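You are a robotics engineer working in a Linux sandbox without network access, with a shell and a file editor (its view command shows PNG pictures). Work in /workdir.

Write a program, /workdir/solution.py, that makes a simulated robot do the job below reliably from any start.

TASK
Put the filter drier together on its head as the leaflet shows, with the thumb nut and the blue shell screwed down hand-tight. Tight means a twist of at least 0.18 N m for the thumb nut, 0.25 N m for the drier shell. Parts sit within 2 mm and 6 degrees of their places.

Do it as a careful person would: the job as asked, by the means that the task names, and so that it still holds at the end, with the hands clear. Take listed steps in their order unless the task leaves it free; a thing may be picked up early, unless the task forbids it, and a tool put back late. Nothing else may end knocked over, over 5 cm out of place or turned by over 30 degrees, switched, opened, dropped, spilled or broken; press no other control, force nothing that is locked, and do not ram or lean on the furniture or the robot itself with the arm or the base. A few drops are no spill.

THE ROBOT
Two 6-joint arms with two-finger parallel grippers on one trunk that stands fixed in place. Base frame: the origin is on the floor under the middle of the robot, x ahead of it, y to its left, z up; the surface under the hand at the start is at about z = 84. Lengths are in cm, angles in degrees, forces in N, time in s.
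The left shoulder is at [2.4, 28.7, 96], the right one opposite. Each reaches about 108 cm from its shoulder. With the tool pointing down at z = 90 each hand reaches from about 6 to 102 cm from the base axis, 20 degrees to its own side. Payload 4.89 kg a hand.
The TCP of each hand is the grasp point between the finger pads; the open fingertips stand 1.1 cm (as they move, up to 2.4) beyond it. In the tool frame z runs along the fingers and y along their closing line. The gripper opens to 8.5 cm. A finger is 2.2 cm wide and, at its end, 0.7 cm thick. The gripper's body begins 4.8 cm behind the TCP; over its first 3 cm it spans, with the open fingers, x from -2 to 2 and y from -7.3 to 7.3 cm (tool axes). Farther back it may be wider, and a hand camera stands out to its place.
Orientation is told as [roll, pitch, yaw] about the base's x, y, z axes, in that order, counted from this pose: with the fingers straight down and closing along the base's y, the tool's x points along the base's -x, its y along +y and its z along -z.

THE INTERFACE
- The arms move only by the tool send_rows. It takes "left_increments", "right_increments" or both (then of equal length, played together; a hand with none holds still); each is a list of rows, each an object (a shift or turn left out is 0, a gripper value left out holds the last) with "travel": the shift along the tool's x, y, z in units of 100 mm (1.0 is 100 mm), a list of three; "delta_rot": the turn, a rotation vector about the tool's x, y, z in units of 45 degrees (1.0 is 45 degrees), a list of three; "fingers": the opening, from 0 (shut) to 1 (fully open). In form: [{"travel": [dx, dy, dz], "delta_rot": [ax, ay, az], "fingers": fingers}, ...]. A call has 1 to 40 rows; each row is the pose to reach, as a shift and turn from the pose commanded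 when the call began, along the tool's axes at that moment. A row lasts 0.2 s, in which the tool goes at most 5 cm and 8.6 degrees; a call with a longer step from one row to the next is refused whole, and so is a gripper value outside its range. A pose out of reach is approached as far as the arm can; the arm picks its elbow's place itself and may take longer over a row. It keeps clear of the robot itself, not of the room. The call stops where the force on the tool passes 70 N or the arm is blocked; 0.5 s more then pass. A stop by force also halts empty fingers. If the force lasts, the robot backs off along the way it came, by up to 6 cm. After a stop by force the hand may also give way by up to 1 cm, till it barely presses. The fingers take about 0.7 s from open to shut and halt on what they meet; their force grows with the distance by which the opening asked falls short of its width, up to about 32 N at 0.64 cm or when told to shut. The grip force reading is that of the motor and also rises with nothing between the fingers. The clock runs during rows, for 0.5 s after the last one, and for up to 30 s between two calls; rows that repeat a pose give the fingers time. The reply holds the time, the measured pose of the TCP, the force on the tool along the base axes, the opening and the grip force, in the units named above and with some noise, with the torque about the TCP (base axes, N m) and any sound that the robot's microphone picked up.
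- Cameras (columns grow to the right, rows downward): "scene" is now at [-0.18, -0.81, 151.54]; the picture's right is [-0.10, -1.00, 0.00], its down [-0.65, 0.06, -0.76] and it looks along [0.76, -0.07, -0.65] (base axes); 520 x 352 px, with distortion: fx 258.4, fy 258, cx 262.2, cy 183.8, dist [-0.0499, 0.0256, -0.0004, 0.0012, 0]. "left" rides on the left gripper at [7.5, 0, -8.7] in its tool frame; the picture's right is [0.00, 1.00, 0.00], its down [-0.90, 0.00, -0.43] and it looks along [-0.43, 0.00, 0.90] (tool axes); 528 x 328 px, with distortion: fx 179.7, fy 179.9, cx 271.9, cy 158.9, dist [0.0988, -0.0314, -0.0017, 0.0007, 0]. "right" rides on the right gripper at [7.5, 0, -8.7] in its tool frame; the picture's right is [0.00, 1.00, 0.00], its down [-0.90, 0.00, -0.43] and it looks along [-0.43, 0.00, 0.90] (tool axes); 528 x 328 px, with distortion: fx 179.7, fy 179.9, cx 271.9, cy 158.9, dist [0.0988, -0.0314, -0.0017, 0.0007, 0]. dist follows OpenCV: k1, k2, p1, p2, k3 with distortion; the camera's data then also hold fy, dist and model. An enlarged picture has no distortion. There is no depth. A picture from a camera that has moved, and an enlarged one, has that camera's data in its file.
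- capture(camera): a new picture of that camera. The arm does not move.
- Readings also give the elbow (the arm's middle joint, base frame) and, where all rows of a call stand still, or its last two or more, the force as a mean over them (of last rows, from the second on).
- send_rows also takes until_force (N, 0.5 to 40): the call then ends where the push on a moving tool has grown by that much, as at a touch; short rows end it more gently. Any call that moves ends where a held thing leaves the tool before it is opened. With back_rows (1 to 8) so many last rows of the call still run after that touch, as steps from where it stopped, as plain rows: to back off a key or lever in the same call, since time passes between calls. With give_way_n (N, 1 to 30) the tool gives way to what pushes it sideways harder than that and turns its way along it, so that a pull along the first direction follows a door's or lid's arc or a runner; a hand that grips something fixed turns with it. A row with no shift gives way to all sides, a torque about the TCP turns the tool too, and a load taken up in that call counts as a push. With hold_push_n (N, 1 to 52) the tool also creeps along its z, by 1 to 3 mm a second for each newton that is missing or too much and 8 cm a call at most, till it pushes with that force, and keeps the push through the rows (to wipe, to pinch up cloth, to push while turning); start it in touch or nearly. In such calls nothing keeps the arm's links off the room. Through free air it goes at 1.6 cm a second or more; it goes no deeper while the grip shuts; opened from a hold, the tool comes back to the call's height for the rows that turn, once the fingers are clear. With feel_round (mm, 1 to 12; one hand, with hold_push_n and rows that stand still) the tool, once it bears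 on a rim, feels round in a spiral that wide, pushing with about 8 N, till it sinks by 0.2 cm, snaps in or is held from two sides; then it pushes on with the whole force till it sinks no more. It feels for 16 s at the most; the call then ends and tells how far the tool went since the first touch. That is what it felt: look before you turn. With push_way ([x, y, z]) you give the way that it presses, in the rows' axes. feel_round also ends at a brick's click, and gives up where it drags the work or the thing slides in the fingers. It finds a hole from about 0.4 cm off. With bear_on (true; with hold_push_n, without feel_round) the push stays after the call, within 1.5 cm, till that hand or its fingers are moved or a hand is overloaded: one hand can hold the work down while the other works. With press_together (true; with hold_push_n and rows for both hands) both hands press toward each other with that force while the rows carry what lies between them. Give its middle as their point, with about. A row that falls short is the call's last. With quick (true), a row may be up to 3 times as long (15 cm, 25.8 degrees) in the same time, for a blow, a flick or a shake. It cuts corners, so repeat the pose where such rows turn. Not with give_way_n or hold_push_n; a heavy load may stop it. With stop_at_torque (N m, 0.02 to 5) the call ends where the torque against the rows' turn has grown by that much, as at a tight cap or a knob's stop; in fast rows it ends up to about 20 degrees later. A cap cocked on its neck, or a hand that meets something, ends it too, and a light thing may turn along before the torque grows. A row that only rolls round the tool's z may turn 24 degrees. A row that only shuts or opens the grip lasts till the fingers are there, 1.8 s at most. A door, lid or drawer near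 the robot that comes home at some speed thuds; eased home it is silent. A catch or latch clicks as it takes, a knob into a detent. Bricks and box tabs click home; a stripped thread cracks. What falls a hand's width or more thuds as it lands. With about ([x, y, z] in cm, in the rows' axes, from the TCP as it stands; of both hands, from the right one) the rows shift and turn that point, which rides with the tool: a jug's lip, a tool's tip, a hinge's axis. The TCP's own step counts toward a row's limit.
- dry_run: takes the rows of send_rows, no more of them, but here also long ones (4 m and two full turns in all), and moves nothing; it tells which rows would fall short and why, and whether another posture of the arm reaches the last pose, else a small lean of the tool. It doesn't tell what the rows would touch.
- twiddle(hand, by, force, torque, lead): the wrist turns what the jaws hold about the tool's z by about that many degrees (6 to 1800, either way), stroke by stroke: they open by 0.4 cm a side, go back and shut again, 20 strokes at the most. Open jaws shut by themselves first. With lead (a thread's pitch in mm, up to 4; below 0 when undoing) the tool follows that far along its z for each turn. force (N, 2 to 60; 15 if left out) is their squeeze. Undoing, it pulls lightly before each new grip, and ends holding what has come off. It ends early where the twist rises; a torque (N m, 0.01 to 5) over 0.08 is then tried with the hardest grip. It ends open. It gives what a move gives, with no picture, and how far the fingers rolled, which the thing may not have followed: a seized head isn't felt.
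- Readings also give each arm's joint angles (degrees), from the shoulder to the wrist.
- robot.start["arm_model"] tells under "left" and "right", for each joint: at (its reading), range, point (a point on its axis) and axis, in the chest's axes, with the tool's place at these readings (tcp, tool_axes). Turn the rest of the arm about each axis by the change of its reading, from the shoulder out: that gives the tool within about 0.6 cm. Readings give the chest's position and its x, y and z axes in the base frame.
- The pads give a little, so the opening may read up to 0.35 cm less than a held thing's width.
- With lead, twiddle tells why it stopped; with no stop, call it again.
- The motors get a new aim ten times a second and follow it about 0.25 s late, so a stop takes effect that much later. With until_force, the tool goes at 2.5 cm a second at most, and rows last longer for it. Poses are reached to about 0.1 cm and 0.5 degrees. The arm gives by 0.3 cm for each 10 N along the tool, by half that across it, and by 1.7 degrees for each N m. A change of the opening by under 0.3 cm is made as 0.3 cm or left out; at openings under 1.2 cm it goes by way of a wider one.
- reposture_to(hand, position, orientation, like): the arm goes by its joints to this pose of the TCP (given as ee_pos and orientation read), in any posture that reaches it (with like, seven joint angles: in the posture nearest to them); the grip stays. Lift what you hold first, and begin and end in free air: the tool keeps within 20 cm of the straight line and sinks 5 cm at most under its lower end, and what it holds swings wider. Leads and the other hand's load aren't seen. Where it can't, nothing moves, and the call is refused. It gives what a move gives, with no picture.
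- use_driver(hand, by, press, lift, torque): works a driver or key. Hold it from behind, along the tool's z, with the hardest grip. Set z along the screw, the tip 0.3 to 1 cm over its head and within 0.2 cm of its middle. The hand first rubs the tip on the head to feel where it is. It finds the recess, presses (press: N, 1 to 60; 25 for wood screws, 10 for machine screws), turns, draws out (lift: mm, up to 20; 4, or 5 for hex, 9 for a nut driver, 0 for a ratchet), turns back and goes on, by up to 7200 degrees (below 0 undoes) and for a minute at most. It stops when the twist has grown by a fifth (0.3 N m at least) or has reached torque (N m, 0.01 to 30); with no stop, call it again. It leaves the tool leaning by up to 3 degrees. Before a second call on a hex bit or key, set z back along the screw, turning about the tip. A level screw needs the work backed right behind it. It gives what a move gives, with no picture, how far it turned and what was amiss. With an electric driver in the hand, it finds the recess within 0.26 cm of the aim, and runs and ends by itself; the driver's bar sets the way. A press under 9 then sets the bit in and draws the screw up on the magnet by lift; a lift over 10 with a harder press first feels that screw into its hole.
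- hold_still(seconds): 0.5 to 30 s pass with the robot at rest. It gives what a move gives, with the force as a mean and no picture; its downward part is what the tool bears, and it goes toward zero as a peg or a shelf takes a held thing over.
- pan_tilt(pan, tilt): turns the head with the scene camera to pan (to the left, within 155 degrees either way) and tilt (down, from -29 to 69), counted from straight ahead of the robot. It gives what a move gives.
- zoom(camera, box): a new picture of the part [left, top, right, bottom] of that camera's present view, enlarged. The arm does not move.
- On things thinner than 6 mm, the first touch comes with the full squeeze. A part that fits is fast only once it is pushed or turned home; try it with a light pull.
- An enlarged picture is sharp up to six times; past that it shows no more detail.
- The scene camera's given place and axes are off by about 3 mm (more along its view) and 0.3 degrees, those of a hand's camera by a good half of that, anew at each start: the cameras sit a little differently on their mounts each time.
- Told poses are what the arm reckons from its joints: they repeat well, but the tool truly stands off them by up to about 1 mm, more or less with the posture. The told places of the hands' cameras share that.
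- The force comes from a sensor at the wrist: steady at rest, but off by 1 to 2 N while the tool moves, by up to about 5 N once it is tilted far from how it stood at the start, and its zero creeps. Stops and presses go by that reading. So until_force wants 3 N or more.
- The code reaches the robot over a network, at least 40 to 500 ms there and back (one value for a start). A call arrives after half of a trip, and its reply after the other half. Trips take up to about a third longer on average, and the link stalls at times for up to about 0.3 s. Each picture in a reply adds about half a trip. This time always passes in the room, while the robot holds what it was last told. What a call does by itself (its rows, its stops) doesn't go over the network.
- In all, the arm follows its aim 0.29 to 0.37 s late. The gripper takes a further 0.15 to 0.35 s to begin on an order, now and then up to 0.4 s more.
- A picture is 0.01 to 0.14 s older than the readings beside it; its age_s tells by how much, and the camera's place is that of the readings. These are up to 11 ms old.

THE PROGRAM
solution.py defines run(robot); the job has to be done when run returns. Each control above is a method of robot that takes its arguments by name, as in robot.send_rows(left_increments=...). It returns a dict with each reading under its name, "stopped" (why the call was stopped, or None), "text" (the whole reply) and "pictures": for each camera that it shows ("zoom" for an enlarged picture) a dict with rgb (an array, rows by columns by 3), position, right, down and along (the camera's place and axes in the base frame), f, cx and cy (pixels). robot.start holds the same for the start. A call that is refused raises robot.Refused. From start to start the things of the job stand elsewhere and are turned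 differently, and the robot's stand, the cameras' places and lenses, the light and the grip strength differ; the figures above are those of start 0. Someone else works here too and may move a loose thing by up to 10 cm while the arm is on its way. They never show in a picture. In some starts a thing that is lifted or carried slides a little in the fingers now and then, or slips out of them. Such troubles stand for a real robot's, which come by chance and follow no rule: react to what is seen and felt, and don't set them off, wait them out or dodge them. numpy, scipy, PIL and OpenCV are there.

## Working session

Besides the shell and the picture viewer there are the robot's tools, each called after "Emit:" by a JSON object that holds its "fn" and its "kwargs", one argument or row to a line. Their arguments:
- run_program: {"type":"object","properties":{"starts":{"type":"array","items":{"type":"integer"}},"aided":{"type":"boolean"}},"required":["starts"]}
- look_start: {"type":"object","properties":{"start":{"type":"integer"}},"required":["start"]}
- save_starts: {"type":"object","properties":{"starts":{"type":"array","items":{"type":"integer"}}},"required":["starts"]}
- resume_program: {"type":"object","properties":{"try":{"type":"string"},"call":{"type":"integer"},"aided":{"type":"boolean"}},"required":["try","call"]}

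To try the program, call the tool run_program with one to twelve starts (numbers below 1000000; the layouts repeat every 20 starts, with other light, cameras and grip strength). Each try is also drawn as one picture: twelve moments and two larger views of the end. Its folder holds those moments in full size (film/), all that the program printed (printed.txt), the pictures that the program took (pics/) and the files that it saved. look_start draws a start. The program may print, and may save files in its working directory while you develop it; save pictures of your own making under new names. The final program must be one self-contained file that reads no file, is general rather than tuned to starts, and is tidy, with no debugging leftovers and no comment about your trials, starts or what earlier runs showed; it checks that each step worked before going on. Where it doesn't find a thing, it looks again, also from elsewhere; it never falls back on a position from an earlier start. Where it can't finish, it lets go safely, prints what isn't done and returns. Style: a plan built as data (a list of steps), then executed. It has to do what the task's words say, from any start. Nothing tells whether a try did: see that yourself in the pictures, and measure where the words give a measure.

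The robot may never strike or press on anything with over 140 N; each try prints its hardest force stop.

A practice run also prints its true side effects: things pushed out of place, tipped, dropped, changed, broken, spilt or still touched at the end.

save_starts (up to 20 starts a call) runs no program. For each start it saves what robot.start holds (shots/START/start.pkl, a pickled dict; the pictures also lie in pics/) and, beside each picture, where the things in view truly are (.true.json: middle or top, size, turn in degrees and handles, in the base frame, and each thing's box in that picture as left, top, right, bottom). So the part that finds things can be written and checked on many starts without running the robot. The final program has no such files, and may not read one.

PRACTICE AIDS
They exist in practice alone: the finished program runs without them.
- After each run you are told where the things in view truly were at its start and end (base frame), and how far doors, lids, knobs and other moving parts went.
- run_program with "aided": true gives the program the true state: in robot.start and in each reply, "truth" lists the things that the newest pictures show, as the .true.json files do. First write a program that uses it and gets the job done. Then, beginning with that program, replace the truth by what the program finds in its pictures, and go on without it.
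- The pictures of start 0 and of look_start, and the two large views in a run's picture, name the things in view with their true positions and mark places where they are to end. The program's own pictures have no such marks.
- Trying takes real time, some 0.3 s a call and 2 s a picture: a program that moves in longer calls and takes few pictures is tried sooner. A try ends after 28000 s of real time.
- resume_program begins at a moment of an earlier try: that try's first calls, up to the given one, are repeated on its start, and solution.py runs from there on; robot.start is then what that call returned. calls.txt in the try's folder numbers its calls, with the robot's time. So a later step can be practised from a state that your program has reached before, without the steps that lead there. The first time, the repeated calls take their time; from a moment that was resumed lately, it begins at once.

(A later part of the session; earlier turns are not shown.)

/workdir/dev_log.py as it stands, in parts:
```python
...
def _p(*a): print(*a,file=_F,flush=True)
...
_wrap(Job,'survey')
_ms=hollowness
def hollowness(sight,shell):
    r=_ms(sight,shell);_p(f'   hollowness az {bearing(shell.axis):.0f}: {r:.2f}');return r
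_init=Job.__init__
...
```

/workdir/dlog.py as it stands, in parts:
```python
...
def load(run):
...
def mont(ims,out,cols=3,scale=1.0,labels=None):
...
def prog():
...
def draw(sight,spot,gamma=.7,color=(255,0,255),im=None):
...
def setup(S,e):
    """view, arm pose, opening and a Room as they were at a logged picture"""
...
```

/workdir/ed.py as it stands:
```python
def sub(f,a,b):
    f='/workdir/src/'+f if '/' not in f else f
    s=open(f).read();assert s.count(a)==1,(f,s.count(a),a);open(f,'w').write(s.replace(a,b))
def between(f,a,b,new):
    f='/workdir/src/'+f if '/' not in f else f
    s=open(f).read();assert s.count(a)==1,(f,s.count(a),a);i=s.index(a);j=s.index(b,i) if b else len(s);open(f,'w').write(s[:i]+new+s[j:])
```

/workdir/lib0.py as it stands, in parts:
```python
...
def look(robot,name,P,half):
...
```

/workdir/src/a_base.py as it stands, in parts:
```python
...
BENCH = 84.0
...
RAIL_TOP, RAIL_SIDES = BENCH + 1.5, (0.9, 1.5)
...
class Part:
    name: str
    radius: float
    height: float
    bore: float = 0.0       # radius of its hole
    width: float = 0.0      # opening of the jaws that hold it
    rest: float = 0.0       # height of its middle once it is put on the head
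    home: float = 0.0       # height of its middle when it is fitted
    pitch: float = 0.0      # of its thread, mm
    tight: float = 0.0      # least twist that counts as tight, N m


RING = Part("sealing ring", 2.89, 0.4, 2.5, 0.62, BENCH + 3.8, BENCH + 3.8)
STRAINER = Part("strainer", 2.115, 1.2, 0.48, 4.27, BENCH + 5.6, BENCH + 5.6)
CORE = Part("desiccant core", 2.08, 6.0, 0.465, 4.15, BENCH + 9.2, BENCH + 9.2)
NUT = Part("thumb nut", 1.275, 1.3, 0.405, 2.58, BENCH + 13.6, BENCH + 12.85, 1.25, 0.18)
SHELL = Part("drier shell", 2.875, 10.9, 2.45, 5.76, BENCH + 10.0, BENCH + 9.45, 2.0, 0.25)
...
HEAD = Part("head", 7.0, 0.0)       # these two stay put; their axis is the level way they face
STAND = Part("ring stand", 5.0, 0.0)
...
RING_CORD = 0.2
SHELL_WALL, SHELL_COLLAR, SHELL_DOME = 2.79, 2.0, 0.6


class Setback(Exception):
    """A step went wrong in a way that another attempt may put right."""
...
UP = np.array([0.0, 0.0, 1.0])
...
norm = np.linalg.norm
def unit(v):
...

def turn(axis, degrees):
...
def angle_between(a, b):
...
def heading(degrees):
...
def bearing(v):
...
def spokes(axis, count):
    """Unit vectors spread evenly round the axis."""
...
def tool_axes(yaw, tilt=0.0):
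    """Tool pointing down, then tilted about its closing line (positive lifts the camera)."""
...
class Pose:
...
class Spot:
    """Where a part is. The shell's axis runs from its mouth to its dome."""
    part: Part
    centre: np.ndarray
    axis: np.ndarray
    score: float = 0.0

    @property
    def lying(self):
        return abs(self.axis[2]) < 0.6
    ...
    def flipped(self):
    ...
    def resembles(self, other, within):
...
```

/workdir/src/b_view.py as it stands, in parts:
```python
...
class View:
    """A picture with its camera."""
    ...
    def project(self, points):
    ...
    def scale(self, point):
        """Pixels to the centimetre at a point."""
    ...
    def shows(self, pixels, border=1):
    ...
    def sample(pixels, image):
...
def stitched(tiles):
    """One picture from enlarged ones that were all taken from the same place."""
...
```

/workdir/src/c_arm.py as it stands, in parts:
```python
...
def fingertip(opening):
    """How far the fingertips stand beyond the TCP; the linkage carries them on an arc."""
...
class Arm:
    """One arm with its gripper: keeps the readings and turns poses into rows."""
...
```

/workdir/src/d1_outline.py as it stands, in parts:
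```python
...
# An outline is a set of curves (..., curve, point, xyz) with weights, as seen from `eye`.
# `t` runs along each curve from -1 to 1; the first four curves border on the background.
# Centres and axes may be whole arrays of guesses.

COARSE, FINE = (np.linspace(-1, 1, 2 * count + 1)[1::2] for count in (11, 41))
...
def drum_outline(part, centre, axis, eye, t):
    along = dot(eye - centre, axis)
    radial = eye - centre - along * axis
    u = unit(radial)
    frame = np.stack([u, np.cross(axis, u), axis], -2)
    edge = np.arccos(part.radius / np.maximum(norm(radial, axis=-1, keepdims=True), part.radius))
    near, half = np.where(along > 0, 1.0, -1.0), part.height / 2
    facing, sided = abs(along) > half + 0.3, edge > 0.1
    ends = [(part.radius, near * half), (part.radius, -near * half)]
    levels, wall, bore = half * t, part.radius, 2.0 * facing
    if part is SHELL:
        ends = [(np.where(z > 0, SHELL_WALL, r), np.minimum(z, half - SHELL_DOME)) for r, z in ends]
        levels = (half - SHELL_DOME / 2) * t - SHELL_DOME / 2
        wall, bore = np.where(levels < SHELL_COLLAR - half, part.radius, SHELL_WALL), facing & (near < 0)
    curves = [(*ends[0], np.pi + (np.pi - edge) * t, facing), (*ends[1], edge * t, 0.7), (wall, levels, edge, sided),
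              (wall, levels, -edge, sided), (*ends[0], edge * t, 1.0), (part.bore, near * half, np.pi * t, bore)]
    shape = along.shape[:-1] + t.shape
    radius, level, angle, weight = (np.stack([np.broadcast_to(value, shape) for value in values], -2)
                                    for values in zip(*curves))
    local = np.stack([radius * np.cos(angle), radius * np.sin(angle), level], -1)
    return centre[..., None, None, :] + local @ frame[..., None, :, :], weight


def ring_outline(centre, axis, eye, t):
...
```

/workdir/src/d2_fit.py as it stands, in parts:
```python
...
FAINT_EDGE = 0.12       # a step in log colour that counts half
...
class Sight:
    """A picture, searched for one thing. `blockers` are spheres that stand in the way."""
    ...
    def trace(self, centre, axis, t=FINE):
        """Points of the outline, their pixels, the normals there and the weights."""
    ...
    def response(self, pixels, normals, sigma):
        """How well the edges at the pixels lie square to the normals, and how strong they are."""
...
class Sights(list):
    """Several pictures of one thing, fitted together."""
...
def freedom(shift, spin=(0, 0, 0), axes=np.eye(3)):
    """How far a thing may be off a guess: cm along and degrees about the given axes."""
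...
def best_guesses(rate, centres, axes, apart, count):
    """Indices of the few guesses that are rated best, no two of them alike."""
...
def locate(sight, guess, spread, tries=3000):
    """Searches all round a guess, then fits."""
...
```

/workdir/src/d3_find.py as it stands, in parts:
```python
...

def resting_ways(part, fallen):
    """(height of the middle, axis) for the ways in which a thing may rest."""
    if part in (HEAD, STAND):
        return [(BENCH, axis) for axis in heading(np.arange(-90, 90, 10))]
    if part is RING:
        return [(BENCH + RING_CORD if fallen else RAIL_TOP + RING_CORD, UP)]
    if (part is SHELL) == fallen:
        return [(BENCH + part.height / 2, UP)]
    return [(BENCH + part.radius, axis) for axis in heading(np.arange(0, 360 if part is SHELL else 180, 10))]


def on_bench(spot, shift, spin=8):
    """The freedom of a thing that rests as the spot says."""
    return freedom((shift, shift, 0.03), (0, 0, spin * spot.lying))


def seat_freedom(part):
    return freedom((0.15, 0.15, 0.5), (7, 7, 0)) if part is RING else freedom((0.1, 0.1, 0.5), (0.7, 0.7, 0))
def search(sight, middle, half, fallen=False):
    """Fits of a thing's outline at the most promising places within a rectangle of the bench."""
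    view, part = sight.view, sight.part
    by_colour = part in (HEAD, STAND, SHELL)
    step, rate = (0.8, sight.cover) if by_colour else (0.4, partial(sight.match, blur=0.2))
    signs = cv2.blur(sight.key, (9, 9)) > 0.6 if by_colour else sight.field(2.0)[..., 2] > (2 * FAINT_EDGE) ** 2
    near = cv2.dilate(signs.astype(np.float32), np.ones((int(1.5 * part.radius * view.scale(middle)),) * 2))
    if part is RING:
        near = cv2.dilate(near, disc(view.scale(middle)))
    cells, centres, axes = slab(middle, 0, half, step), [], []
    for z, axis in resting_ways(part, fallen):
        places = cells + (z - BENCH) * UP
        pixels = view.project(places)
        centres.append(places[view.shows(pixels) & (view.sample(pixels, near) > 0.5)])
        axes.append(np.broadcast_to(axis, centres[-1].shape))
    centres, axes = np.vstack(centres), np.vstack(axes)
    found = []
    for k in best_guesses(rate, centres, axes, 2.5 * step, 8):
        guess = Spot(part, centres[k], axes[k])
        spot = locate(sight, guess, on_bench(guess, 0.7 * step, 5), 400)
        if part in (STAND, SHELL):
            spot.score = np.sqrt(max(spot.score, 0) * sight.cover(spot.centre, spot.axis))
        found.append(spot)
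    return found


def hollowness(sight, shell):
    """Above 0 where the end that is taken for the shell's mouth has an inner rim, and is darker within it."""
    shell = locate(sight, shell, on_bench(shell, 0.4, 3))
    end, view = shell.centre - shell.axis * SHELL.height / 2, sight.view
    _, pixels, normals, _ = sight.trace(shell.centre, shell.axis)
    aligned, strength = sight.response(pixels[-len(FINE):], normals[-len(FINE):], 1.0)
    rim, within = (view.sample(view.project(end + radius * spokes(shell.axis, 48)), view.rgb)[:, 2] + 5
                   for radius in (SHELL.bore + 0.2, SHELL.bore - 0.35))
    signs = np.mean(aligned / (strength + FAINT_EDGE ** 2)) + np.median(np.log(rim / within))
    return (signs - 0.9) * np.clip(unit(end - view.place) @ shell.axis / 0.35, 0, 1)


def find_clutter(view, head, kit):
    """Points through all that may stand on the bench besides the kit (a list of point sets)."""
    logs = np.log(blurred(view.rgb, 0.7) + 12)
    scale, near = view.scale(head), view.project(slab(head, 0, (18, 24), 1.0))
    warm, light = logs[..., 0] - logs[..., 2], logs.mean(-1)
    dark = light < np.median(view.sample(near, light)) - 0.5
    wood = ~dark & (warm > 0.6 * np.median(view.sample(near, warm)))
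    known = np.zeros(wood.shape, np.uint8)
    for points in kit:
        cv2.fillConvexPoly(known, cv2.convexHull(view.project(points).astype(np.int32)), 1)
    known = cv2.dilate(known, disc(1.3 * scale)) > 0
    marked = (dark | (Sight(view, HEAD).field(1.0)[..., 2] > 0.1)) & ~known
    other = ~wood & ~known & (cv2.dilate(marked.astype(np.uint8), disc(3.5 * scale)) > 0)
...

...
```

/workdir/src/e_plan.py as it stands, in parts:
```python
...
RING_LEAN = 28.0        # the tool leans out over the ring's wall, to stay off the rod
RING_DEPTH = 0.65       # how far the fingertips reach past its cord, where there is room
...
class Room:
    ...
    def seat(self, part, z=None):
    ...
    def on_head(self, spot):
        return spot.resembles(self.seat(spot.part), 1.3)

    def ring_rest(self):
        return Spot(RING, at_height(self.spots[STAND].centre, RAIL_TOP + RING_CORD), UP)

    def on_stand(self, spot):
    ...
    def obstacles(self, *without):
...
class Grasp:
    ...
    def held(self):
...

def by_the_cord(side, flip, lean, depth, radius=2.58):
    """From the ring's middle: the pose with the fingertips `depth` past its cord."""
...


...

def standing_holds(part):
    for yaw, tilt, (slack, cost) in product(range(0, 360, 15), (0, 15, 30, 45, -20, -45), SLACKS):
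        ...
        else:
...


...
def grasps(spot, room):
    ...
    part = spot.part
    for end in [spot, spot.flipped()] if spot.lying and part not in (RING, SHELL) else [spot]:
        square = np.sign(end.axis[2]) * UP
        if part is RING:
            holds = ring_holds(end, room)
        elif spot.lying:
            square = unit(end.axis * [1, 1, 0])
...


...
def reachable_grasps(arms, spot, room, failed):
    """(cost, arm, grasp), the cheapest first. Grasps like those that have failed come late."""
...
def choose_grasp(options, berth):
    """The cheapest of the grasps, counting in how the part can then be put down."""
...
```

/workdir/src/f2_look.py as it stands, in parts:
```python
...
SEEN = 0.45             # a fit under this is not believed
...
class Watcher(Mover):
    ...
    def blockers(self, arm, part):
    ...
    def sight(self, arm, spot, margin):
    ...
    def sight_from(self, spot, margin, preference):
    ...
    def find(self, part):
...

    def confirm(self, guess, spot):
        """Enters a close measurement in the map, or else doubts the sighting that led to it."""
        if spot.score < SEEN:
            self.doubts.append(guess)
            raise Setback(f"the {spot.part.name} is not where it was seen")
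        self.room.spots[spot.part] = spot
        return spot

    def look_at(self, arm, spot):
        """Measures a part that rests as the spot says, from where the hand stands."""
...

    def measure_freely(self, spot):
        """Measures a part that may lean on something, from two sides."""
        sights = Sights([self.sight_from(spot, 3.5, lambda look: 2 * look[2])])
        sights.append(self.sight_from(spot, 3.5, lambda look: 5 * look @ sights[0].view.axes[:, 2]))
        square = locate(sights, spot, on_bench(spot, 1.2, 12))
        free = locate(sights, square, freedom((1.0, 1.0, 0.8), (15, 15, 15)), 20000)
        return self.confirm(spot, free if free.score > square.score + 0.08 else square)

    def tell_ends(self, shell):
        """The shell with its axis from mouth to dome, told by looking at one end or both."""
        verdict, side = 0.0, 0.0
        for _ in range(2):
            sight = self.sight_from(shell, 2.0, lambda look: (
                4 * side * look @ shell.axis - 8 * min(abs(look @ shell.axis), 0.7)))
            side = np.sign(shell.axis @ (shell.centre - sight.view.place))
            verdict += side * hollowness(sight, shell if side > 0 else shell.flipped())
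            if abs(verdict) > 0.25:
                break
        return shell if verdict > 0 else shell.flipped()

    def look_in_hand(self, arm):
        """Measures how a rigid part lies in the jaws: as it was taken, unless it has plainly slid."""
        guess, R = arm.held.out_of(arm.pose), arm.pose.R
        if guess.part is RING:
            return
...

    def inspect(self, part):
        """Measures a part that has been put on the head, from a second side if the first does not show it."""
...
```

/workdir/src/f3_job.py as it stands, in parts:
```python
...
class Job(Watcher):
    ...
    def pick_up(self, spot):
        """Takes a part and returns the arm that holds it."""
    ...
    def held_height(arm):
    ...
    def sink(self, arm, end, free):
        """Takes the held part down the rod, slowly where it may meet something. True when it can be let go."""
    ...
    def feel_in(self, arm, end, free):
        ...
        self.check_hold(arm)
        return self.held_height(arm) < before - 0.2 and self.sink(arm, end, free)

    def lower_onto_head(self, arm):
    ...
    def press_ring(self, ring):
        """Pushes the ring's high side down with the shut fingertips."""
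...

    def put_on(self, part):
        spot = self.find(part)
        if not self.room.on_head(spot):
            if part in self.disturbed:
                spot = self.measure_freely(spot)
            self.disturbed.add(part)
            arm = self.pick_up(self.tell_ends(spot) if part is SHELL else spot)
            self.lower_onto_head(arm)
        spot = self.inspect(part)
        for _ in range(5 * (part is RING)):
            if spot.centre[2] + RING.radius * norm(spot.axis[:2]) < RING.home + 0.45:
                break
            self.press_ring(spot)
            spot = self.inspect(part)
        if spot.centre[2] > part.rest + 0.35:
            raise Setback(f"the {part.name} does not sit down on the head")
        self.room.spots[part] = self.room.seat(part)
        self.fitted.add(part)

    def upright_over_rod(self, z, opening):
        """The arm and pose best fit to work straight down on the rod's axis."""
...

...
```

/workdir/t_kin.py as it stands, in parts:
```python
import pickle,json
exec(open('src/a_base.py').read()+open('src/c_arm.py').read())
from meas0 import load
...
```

```bash
cd /workdir && grep -v "pick_out\|: done" runs/018_start5/detail.txt | sed -n '/find shell/,$p' | cut -c1-330 | head -16; grep -h "sink.*end 94\|sink.*end 97" runs/018_*/detail.txt runs/023_*/detail.txt| cut -c1-120; grep -h "look_in_hand.*open 5\." runs/018_*/detail.txt | cut -c1-130
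```

```text
211-219 t=546 find shell: [ 51.83 -13.04  86.87] tilt 90 az 33 sc 0.77 | err [ 0.03 -0.04 -0.03] tilt 90 yaw 33.0
   hollowness az 33: 0.47
219-221 t=552 tell_ends shell: [ 51.83 -13.04  86.87] tilt 90 az 33 sc 0.77 | err [ 0.03 -0.04 -0.03] tilt 90 yaw 33.0
221-221 t=552 plan_grasp shell: right tilt 35 cost 0.3
223-224 t=557 look_at r shell: [ 51.99 -13.    86.87] tilt 90 az 33 sc 0.80 | err [ 0.19 -0.   -0.03] tilt 90 yaw 33.0
230-231 t=568 look_in_hand r: [ 51.97 -13.12  91.32] tilt 90 az 33 sc 0.87 | err [ 0.07 -0.02  0.12] tilt 88 yaw -143.0 open 5.73
232-233 t=574 look_in_hand r: [ 60.06   6.85 105.4 ] tilt 0 az 72 sc 0.70 | err [ 0.26 -0.05  0.2 ] tilt 3 yaw -150.0 open 5.73
      [239 t=587] send_rows: stopped in row 8 (right hand): the force on the tool changed by as much as 
236-240 t=588 sink r: False z 94.37 end 94.00 xy [0.   0.01] F [0.1 0.  1.3] M [ 0.2  -0.19  0.13]
      [241 t=594] send_rows: stopped in row 3 (right hand): it sank and bears again, or is held from two sides; the commanded pose is now the measured one the right tool went since the first touch: [0.21, 0.11, -0.07]
240-241 t=594 feel_in r: False z 94.31 xy [0.18 0.12]
242-243 t=597 look_in_hand r: [ 60.31   7.02 105.29] tilt 0 az 30 sc 0.68 | err [0.21 0.02 0.29] tilt 0 yaw -151.0 open 5.73
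      [249 t=610] send_rows: stopped in row 6 (right hand): the force on the tool changed by as much as 
246-252 t=614 sink r: False z 94.35 end 94.00 xy [0.01 0.  ] F [ 0.4  2.7 -0.6] M [ 0.11 -0.03  0.13]
      [253 t=631] send_rows:  the right tool went since the first touch: [0.0, 0.0, 0.0]
252-253 t=631 feel_in r: False z 94.35 xy [0.02 0.01]
200-203 t=396 sink r: True z 97.52 end 97.60 xy [0.03 0.03] F [-1.   0.  -0.2] M [-0.08  0.17  0.05]
158-163 t=300 sink l: True z 97.57 end 97.60 xy [0.   0.01] F [0.8 0.1 4. ] M [ 0.16 -0.03 -0.03]
210-213 t=556 sink l: True z 94.11 end 94.00 xy [ 0.01 -0.  ] F [0.3 0.4 4.8] M [ 0.03 -0.17  0.06]
184-186 t=330 sink l: True z 97.66 end 97.60 xy [ 0.01 -0.01] F [ 0.3  0.3 -0.4] M [ 0.04 -0.09  0.01]
237-247 t=585 sink r: True z 94.02 end 94.00 xy [0.02 0.03] F [ 0.1 -0.1  0. ] M [-0.09 -0.14  0.01]
192-194 t=354 sink l: True z 97.61 end 97.60 xy [-0.03 -0.01] F [-0.4  0.7  4.1] M [-0.07  0.11  0.01]
238-241 t=597 sink r: True z 94.02 end 94.00 xy [ 0.04 -0.04] F [-0.2 -1.9  4. ] M [0.31 0.4  0.76]
161-164 t=277 sink r: True z 97.63 end 97.60 xy [-0.06  0.  ] F [-0.2 -0.2  0.4] M [0.13 0.02 0.  ]
211-218 t=513 sink r: True z 94.04 end 94.00 xy [0.01 0.06] F [ 1.3 -0.2  2.1] M [-0.01 -0.44 -0.26]
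199-201 t=412 sink l: True z 97.59 end 97.60 xy [-0.03 -0.03] F [-1.2 -0.8  3.1] M [0.01 0.15 0.01]
248-252 t=672 sink r: True z 94.09 end 94.00 xy [-0.05  0.04] F [0.  0.4 2.2] M [0.04 0.2  0.01]
161-164 t=301 sink r: True z 97.55 end 97.60 xy [0.04 0.04] F [ 0.  -0.1 -0.2] M [-0.08 -0.12  0.03]
215-222 t=565 sink r: True z 94.12 end 94.00 xy [0.05 0.03] F [-0.1  0.2  4.3] M [ 0.32  0.   -0.23]
179-181 t=346 sink r: True z 97.58 end 97.60 xy [0.02 0.02] F [-0.8  0.2  3.6] M [ 0.06  0.02 -0.02]
225-232 t=602 sink r: False z 94.33 end 94.00 xy [-0.01 -0.03] F [ 0.5 -0.8  0.6] M [0.17 0.09 0.03]
233-233 t=608 sink r: True z 93.92 end 94.00 xy [-0.08  0.17] F [ 1.1 -0.5  2.7] M [ 0.14 -0.09  0.18]
191-194 t=351 sink r: True z 97.57 end 97.60 xy [0.05 0.02] F [ 0.5 -0.1  0.6] M [-0.02  0.12  0.  ]
236-240 t=588 sink r: False z 94.37 end 94.00 xy [0.   0.01] F [0.1 0.  1.3] M [ 0.2  -0.19  0.13]
246-252 t=614 sink r: False z 94.35 end 94.00 xy [0.01 0.  ] F [ 0.4  2.7 -0.6] M [ 0.11 -0.03  0.13]
383-390 t=1015 sink r: True z 94.30 end 94.00 xy [ 0.03 -0.04] F [0.2 0.4 1.7] M [-0.09  0.25  0.09]
446-451 t=1023 sink r: True z 97.48 end 97.60 xy [-0.03 -0.01] F [ 0.5 -0.3  0.5] M [-0.29  0.05  0.05]
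205-206 t=536 look_in_hand l: [61.4   0.29 90.91] tilt 90 az -125 sc 0.81 | err [-0.   -0.01  0.11] tilt 90 yaw 178.0 open 5.77
207-208 t=543 look_in_hand l: [ 75.1    2.09 105.38] tilt 0 az 34 sc 0.70 | err [-0.    0.09  0.08] tilt 0 yaw 165.0 open 5.77
231-232 t=557 look_in_hand r: [ 73.52 -17.04  90.86] tilt 90 az 5 sc 0.75 | err [ 0.02 -0.04 -0.04] tilt 90 yaw 117.0 open 5.73
233-234 t=564 look_in_hand r: [ 70.03  -8.16 105.34] tilt 0 az -31 sc 0.75 | err [ 0.03 -0.06 -0.06] tilt 0 yaw -121.0 open 5.73
234-235 t=578 look_in_hand r: [63.21  2.96 90.7 ] tilt 89 az 80 sc 0.89 | err [-0.09  0.16 -0.2 ] tilt 90 yaw 160.0 open 5.72
236-237 t=585 look_in_hand r: [ 79.89   2.05 105.3 ] tilt 0 az 101 sc 0.74 | err [-0.01  0.05  0.  ] tilt 1 yaw -166.0 open 5.72
207-208 t=492 look_in_hand r: [ 67.35 -32.74  90.82] tilt 90 az -29 sc 0.80 | err [-0.05 -0.04  0.02] tilt 90 yaw -105.0 open 5.73
209-210 t=498 look_in_hand r: [ 64.85 -13.09 105.27] tilt 0 az 142 sc 0.78 | err [-0.05 -0.09 -0.03] tilt 0 yaw 166.0 open 5.73
242-243 t=648 look_in_hand r: [51.38 -5.91 90.88] tilt 90 az 157 sc 0.77 | err [-0.22 -0.01  0.08] tilt 90 yaw -111.0 open 5.76
244-245 t=656 look_in_hand r: [ 64.81   6.9  105.34] tilt 0 az -169 sc 0.77 | err [-0.09 -0.1   0.04] tilt 1 yaw -151.0 open 5.76
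209-210 t=540 look_in_hand r: [ 77.75 -23.11  90.85] tilt 90 az -17 sc 0.86 | err [-0.05  0.09 -0.05] tilt 90 yaw 78.0 open 5.71
211-212 t=546 look_in_hand r: [ 69.95 -12.92 105.39] tilt 0 az 28 sc 0.80 | err [-0.05  0.08 -0.01] tilt 0 yaw -136.0 open 5.71
218-219 t=573 look_in_hand r: [ 76.77 -13.85  90.97] tilt 90 az 157 sc 0.73 | err [-0.03 -0.05  0.17] tilt 90 yaw -110.0 open 5.76
221-222 t=583 look_in_hand r: [ 74.91  -3.1  105.29] tilt 0 az 60 sc 0.70 | err [-0.19  0.2  -0.11] tilt 0 yaw 149.0 open 5.72
230-231 t=568 look_in_hand r: [ 51.97 -13.12  91.32] tilt 90 az 33 sc 0.87 | err [ 0.07 -0.02  0.12] tilt 88 yaw -143.0 open 5.73
232-233 t=574 look_in_hand r: [ 60.06   6.85 105.4 ] tilt 0 az 72 sc 0.70 | err [ 0.26 -0.05  0.2 ] tilt 3 yaw -150.0 open 5.73
242-243 t=597 look_in_hand r: [ 60.31   7.02 105.29] tilt 0 az 30 sc 0.68 | err [0.21 0.02 0.29] tilt 0 yaw -151.0 open 5.73
```

```bash
cd /workdir && cat > /tmp/e.py <<'EOF'
import sys; sys.path.insert(0,'/workdir')
from ed import *
sub('a_base.py','''SHELL_WALL, SHELL_COLLAR, SHELL_DOME = 2.79, 2.0, 0.6
''','''SHELL_WALL, SHELL_COLLAR, SHELL_DOME = 2.79, 2.0, 0.6
NUT_HUB_RADIUS, NUT_HUB_HEIGHT = 0.86, 0.4  # under its knurled wheel
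ONE_WAY_UP = (NUT, SHELL)
''')
sub('a_base.py','''"""Where a part is. The shell's axis runs from its mouth to its dome."""''','''"""Where a part is. For a part with one way up, the axis runs from its foot to its top."""''')
between('d1_outline.py','    ends = [(part.radius, near * half)','    shape = along.shape','''    low, high = NUT_HUB_HEIGHT * (part is NUT) - half, half - SHELL_DOME * (part is SHELL)

    def wall(level):
        return np.where((part is SHELL) & (level > SHELL_COLLAR - half), SHELL_WALL, part.radius), level
    front, back = (wall(np.clip(side * half, low, high)) for side in (near, -near))
    flank, foot = wall(low + (high - low) * (t + 1) / 2), facing & (near < 0)
    curves = [(*front, np.pi + (np.pi - edge) * t, facing), (*back, edge * t, 0.7), (*flank, edge, sided),
              (*flank, -edge, sided), (*front, edge * t, 1.0)]
    if part is not SHELL:
        curves.append((part.bore, near * half, np.pi * t, 2.0 * facing))
    if part in ONE_WAY_UP:
        curves.append((NUT_HUB_RADIUS if part is NUT else part.bore, -half, np.pi * t, foot))
''')
sub('d1_outline.py','''the first four curves border on the background.
# Centres''','''the first four curves border on the background.
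# The last curve of a part with one way up is the circle that only its foot has.
# Centres''')
between('d3_find.py','def hollowness(sight, shell):','def find_clutter','''def foot_signs(sight, spot):
    """Above 0 where the near end is the foot: it has an inner circle, and the shell is darker within that."""
    spot = locate(sight, spot, freedom((0.4, 0.4, 0.1), (0, 0, 3 * spot.lying)))
    end, view = spot.centre - spot.axis * spot.part.height / 2, sight.view
    _, pixels, normals, _ = sight.trace(spot.centre, spot.axis)
    aligned, strength = sight.response(pixels[-len(FINE):], normals[-len(FINE):], 1.0)
    signs = np.mean(aligned / (strength + FAINT_EDGE ** 2)) - 0.3
    if spot.part is SHELL:
        rim, within = (view.sample(view.project(end + radius * spokes(spot.axis, 48)), view.rgb)[:, 2] + 5
                       for radius in (SHELL.bore + 0.2, SHELL.bore - 0.35))
        signs += np.median(np.log(rim / within)) - 0.6
    return signs * np.clip(unit(end - view.place) @ spot.axis / 0.35, 0, 1)


''')
EOF
python3 /tmp/e.py && cat > t_a.py <<'EOF'
from dlog import *
import glob
S=prog();res={0:[],1:[]};ims=[];lab=[]
for run in [r.split('/')[-1] for r in sorted(glob.glob('runs/01[58]_*')+glob.glob('runs/023_*'))]:
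  d=load(run)
  for e in d['log']:
    if e['cam']!='scene' and 'nut' in e['tag'] and any(w in e['tag'] for w in('measure','look_at')):
        t=e['truth']['thumb nut'];v,pose,room,bl=setup(S,e);c=e['spots']['thumb nut'][0].copy();c[2]=84.65
        s=S.Sight(v,S.NUT,bl(S.NUT));up=S.Spot(S.NUT,c,S.UP);fs=S.foot_signs(s,up.flipped())
        a,b=[S.locate(s,g,S.on_bench(g,1.)) for g in (up,up.flipped())]
        res[int(t['tilt']>90)].append((round(fs,2),round(a.score,2),round(b.score,2)))
        if len(ims)<8 and (t['tilt']>90)==(len(ims)>=3):
            g=b if t['tilt']>90 else a;p=v.project(g.centre);r=2.2*v.scale(g.centre);ims.append(cv2.resize(cv2.getRectSubPix(draw(s,g),(int(2*r),)*2,tuple(map(float,p))),(300,300)));lab.append(f'{fs:.2f}')
for k in res: print(k,np.array(res[k]).T)
mont(ims,'a.png',4,1,lab)
EOF
python3 t_a.py
```

```text
0 [[-0.3  -0.3  -0.3  -0.3  -0.3  -0.3  -0.3  -0.3  -0.3  -0.3  -0.3  -0.3  -0.3  -0.3  -0.3  -0.3  -0.3  -0.3  -0.3  -0.3  -0.3  -0.3  -0.3  -0.3  -0.3  -0.3  -0.3
  -0.3  -0.3  -0.3 ]
 [ 0.79  0.77  0.89  0.78  0.78  0.89  0.78  0.78  0.78  0.78  0.77  0.75  0.77  0.76  0.76  0.79  0.78  0.77  0.76  0.88  0.77  0.77  0.77  0.79  0.79  0.77  0.77
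   0.87  0.76  0.79]
 [ 0.44  0.48  0.65  0.44  0.5   0.65  0.44  0.49  0.47  0.44  0.48  0.44  0.45  0.46  0.48  0.48  0.45  0.49  0.44  0.64  0.43  0.43  0.49  0.45  0.49  0.47  0.48
   0.62  0.43  0.46]]
1 [[0.4  0.4  0.43 0.27 0.44 0.46 0.36 0.47 0.34 0.37 0.17 0.18]
 [0.83 0.67 0.6  0.68 0.66 0.6  0.85 0.67 0.61 0.83 0.58 0.82]
 [0.79 0.76 0.73 0.71 0.77 0.72 0.79 0.78 0.71 0.78 0.68 0.7 ]]
```

View /workdir/v/a.png

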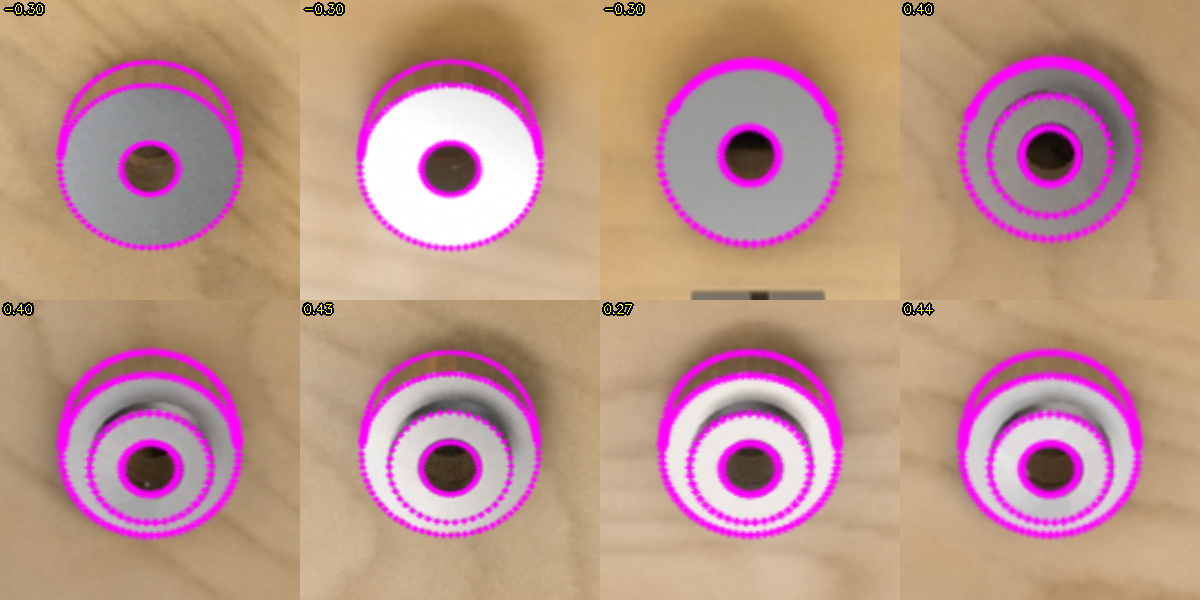

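```bash
cd /workdir && cat > /tmp/e.py <<'EOF'
import sys; sys.path.insert(0,'/workdir')
from ed import *
sub('d3_find.py','''    signs = np.mean(aligned / (strength + FAINT_EDGE ** 2)) - 0.3
''','''    signs = np.mean(aligned / (strength + FAINT_EDGE ** 2))
''')
sub('d3_find.py','''        signs += np.median(np.log(rim / within)) - 0.6
''','''        signs += np.median(np.log(rim / within)) - 0.9
    else:
        signs = 2 * signs - 0.36
''')
between('d3_find.py','def resting_ways(part, fallen):','def on_bench','''def resting_ways(part, fallen):
    """(height of the middle, axis) for the ways in which a thing rests as it is laid out, or after a fall."""
    if part in (HEAD, STAND):
        return [(BENCH, axis) for axis in heading(np.arange(-90, 90, 10))]
    if part is RING and not fallen:
        return [(RAIL_TOP + RING_CORD, UP)]
    if part is RING:
        axes = [UP] + [turn(pivot, tilt) @ UP for pivot in heading(np.arange(0, 360, 20)) for tilt in range(18, 91, 18)]
        return [(BENCH + depth_under(Spot(RING, UP, axis)), axis) for axis in axes]
    standing = [(BENCH + part.height / 2, UP)]
    lying = [(BENCH + part.radius, axis) for axis in heading(np.arange(0, 360 if part in ONE_WAY_UP else 180, 10))]
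    if part is SHELL:
        return standing + [(standing[0][0], -UP)] if fallen else lying
    return lying + [(standing[0][0], -UP)] * (part is NUT) if fallen else standing


''')
sub('d3_find.py','depth_under(Spot(RING, UP, axis))','RING.depth(axis)')
sub('a_base.py','''    tight: float = 0.0      # least twist that counts as tight, N m
''','''    tight: float = 0.0      # least twist that counts as tight, N m

    def depth(self, axis):
        """How far it reaches down under its middle."""
        return self.radius * np.hypot(axis[0], axis[1]) + self.height / 2 * abs(axis[2])
''')
sub('d3_find.py','''        spot = locate(sight, guess, on_bench(guess, 0.7 * step, 5), 400)
''','''        leaning = part is RING and guess.axis[2] < 1
        spread = freedom((0.3, 0.3, 0.5), (6, 6, 6)) if leaning else on_bench(guess, 0.7 * step, 5)
        spot = locate(sight, guess, spread, 400)
''')
sub('d3_find.py','def foot_signs(sight, spot):','''def trace_ring(sights, near):
    """Finds the ring within a few centimetres of a point, lying any way at all."""
    maps = [cv2.distanceTransform((sight.key < 0.5).astype(np.uint8), cv2.DIST_L2, 5) / sight.view.scale(near)
            for sight in sights]

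    def greenness(centres, axes):
        cords = ring_outline(centres, axes, sights[0].view.place, COARSE)[0].reshape(len(centres), -1, 3)
        return sum(np.mean(1 / (1 + (View.sample(sight.view.project(cords), distance) / 0.6) ** 2), -1)
                   for sight, distance in zip(sights, maps))
    draws = qmc.Halton(5, scramble=False).random(80000)
    centres = near + 8 * (draws[:, :3] - 0.5)
    axes = heading(360 * draws[:, 3]) * np.sqrt(1 - draws[:, 4:] ** 2) + draws[:, 4:] * UP
    return max((locate(sights, Spot(RING, centres[k], axes[k]), freedom((0.4, 0.4, 0.4), (9, 9, 9)))
                for k in best_guesses(greenness, centres, axes, 1.0, 4)), key=score_of)


def foot_signs(sight, spot):''')
between('f2_look.py','    def confirm(self, guess, spot):','    def look_at','''    def confirm(self, guess, spot):
        """Enters a close measurement in the map, or else doubts the sighting that led to it."""
        if spot.score < SEEN or spot.centre[2] - spot.part.depth(spot.axis) < BENCH - 0.6:
            self.doubts.append(guess)
            raise Setback(f"the {spot.part.name} is not where it was seen")
        self.room.spots[spot.part] = spot
        return spot

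''')
between('f2_look.py','    def measure_freely(self, spot):','    def look_in_hand','''    def measure_freely(self, spot):
        """Measures a part that may lean on something, from two sides."""
        sights = Sights([self.sight_from(spot, 3.5, lambda look: 2 * look[2])])
        sights.append(self.sight_from(spot, 3.5, lambda look: 5 * look @ sights[0].view.axes[:, 2]))
        square = locate(sights, spot, on_bench(spot, 1.2, 12))
        if spot.part is RING:
            free = trace_ring(sights, spot.centre)
        else:
            free = locate(sights, square, freedom((1.0, 1.0, 0.8), (15, 15, 15)), 20000)
        return self.confirm(spot, free if free.score > square.score + 0.08 else square)

    def tell_ends(self, spot):
        """The spot with its axis from the part's foot to its top, told by looking at one end or both."""
        verdict, side = 0.0, 0.0
        for _ in range(2):
            sight = self.sight_from(spot, 2.0, lambda look: (
                4 * side * look @ spot.axis - 8 * min(abs(look @ spot.axis), 0.7)))
            side = np.sign(spot.axis @ (spot.centre - sight.view.place))
            verdict += side * foot_signs(sight, spot if side > 0 else spot.flipped())
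            if abs(verdict) > 0.25:
                break
        return spot if verdict > 0 else spot.flipped()

''')
sub('./dev_log.py','''_ms=hollowness
def hollowness(sight,shell):
    r=_ms(sight,shell);_p(f'   hollowness az''','''_ms=foot_signs
def foot_signs(sight,shell):
    r=_ms(sight,shell);_p(f'   foot_signs az''')
sub('e_plan.py','''        return spot.resembles(self.seat(spot.part), 1.3)
''','''        offset = spot.centre - self.seat(spot.part).centre
        return norm(offset[:2]) < (0.35 if spot.part is RING else 1.0) and abs(offset[2]) < 1.3 and not spot.lying
''')
between('e_plan.py','def by_the_cord(','def standing_holds','''def by_the_cord(side, flip, lean, depth, radius=2.58, pitch=0.0):
    """From the ring's middle: the pose with the fingertips `depth` past its cord."""
    R = turn(heading(side + 90), lean) @ tool_axes(side + 90 + flip, pitch)
    return Pose(radius * heading(side) - (fingertip(0.6) - depth) * R[:, 2], R)


def ring_holds(spot, room):
    """By the wall, with the ends of the fingers; on the stand, where it juts out over the rails."""
    if room.on_stand(spot):
        stand = room.spots[STAND]
        for side, skew, flip in product(bearing(stand.axis) + np.array([-90, 90]), (-15, 0, 15), (0, 180)):
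            jut = heading(side) @ (spot.centre - stand.centre)
            yield by_the_cord(side + skew, flip, RING_LEAN, RING_DEPTH), 1.3, abs(skew) / 30 + 1.5 * max(0.2 - jut, 0)
        return
    ways = [*product((RING_DEPTH, 0.45), (52, 40, RING_LEAN, 14, 0, -20), (0, -40, 40)), (RING_CORD, 0, 0)]
    for side, flip, (depth, lean, pitch) in product(range(0, 360, 30), (0, 180), ways):
        cost = 6 * (RING_DEPTH - depth) + abs(lean - RING_LEAN) / 40 + abs(pitch) / 25
        yield by_the_cord(side, flip, lean, depth, 2.69 - abs(lean) / 250, pitch), 1.4, cost


''')
sub('e_plan.py','''    for end in [spot, spot.flipped()] if spot.lying and part not in (RING, SHELL) else [spot]:
        square = np.sign(end.axis[2]) * UP
        if part is RING:
            holds = ring_holds(end, room)
''','''    for end in [spot, spot.flipped()] if spot.lying and part not in ONE_WAY_UP else [spot]:
        square = np.sign(end.axis[2]) * UP
        if part is RING:
            square, holds = UP, ring_holds(end, room)
''')
between('f3_job.py','    def put_on(self, part):','    def upright_over_rod','''    def put_on(self, part):
        spot = self.find(part)
        if part in self.disturbed:
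            spot = self.measure_freely(spot)
        if not self.room.on_head(spot):
            self.disturbed.add(part)
            self.lower_onto_head(self.pick_up(self.tell_ends(spot) if part in ONE_WAY_UP else spot))
        spot = self.inspect(part)
        for _ in range(4 * (part is RING)):
            if self.room.sits(spot):
                break
            self.press_ring(spot)
            spot = self.inspect(part)
        if not self.room.sits(spot):
            raise Setback(f"the {part.name} does not sit down on the head")
        self.room.spots[part] = self.room.seat(part)
        self.fitted.add(part)

''')
sub('e_plan.py','''    def ring_rest(self):''','''    def sits(self, spot):
        """Whether a part on the head has gone down as far as it goes without screwing."""
        part = spot.part
        top = spot.centre[2] + part.depth(spot.axis)
        return self.on_head(spot) and top < part.rest + part.height / 2 + (0.7 if part is SHELL else 0.45)

    def ring_rest(self):''')
sub('f3_job.py','''        return self.held_height(arm) < before - 0.2 and self.sink(arm, end, free)
''','''        if self.held_height(arm) < before - 0.2 and self.sink(arm, end, free):
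            return True
        return arm.held.part is SHELL and self.held_height(arm) < end + 0.6
''')
EOF
python3 /tmp/e.py && cat > t_a.py <<'EOF'
from dlog import *
import glob,time
S=prog()
class R: pass
for run in ('023_start4','023_start7','023_start10'):
  d=load(run);t=d['log'][-1]['truth']['sealing ring'];L=[e for e in d['log'] if e['n']>64 and e['kind']=='zoom']
  tiles=[]
  for e in L:
      if e['cam']!='scene': break
      tiles.append(setup(S,e)[0])
  _,_,room,bl=setup(S,L[0]);v=S.stitched(tiles);t0=time.time()
  found=S.search(S.Sight(v,S.RING,room.blockers(S.RING)),room.head,(26,40),True)
  print(run,t['centre'],t['tilt'],'time',round(time.time()-t0,1))
  for f in sorted(found,key=lambda f:-f.score)[:4]: print('   ',f.centre,f.axis,round(f.score,2))
  g=max(found,key=S.score_of);hs=[];seen=[]
  for e in L:
      v,pose,_,bl=setup(S,e)
      if e['cam']!='scene' and v.shows(v.project(g.centre),30) and not any(np.linalg.norm(v.place-p)<3 for p in seen): hs.append(S.Sight(v,S.RING,bl(S.RING)));seen.append(v.place)
  t0=time.time();f=S.trace_ring(S.Sights(hs[:2]),g.centre);print('  traced',len(hs),f.centre,f.axis,round(S.angle_between(f.axis,S.UP)),round(f.score,2),round(time.time()-t0,1))
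  import pickle;rob=R();rob.start=pickle.load(open(f'shots/{run.split("start")[1]}/start.pkl','rb'));arms=[S.Arm(rob,s) for s in('left','right')]
  room.spots[S.RING]=f;t0=time.time();opts=S.reachable_grasps(arms,f,room,[]);print('  options',len(opts),round(time.time()-t0,1))
  for b in (S.berth_on_head,S.berth_on_bench):
      arm,gr=S.choose_grasp(opts,S.partial(b,room=room,obstacles=room.obstacles(S.RING)))
      print('   ',b.__name__,arm and (arm.side,gr.cost,gr.pose.p-f.centre,gr.pose.R[:,2],gr.held.axis),round(time.time()-t0,1))
EOF
python3 t_a.py
```

```text
023_start4 [66.2, -8.9, 88.4] 39 time 1.7
    [68.4  -9.05 86.43] [ 0.71 -0.39  0.59] 0.13
    [ 67.2  -10.94  86.35] [ 0.69 -0.4   0.6 ] 0.03
    [67.24 -9.38 86.5 ] [ 0.7  -0.4   0.58] 0.03
    [68.82 -9.77 85.87] [ 0.5  -0.29  0.81] 0.03
  traced 4 [66.24 -8.92 88.38] [ 0.53 -0.38  0.76] 41 0.81 1.9
  options 0 1.7
    berth_on_head None 1.7
    berth_on_bench None 1.7
023_start7 [70.2, 3.5, 88.6] 26 time 2.4
    [72.94  4.25 85.86] [-0.    0.59  0.81] 0.59
    [72.07  3.74 86.63] [-0.87 -0.5  -0.05] 0.52
    [72.07  3.74 86.63] [0.87 0.5  0.05] 0.52
    [74.9   4.24 86.39] [0.5  0.61 0.62] 0.51
  traced 8 [70.09  3.57 88.62] [0.05 0.45 0.89] 27 0.81 1.4
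  options 4 1.5
    berth_on_head None 1.5
    berth_on_bench ('left', 3.4000000000000004, array([1.43, 3.07, 0.9 ]), array([-0.05, -0.45, -0.89]), array([ 0.,  0., -1.])) 1.7
023_start10 [52.3, 4.3, 86.9] 90 time 1.4
    [52.22  4.29 86.91] [-0.01  1.    0.02] 0.69
    [52.22  4.29 86.91] [ 0.01 -1.   -0.02] 0.69
    [51.01  4.26 86.88] [ 0.01 -1.   -0.03] 0.56
    [51.01  4.26 86.88] [-0.01  1.    0.03] 0.56
  traced 4 [52.29  4.28 86.76] [-0.01  1.    0.  ] 90 0.69 1.4
  options 422 4.7
    berth_on_head ('right', 0.3, array([ 0.03, -1.39,  3.68]), array([-0.01,  0.77, -0.64]), array([-0.  , -0.64, -0.77])) 4.9
    berth_on_bench ('left', 0.0, array([ 0.03, -1.6 ,  3.41]), array([-0.01,  0.88, -0.47]), array([-0.  , -0.47, -0.88])) 6.5
```

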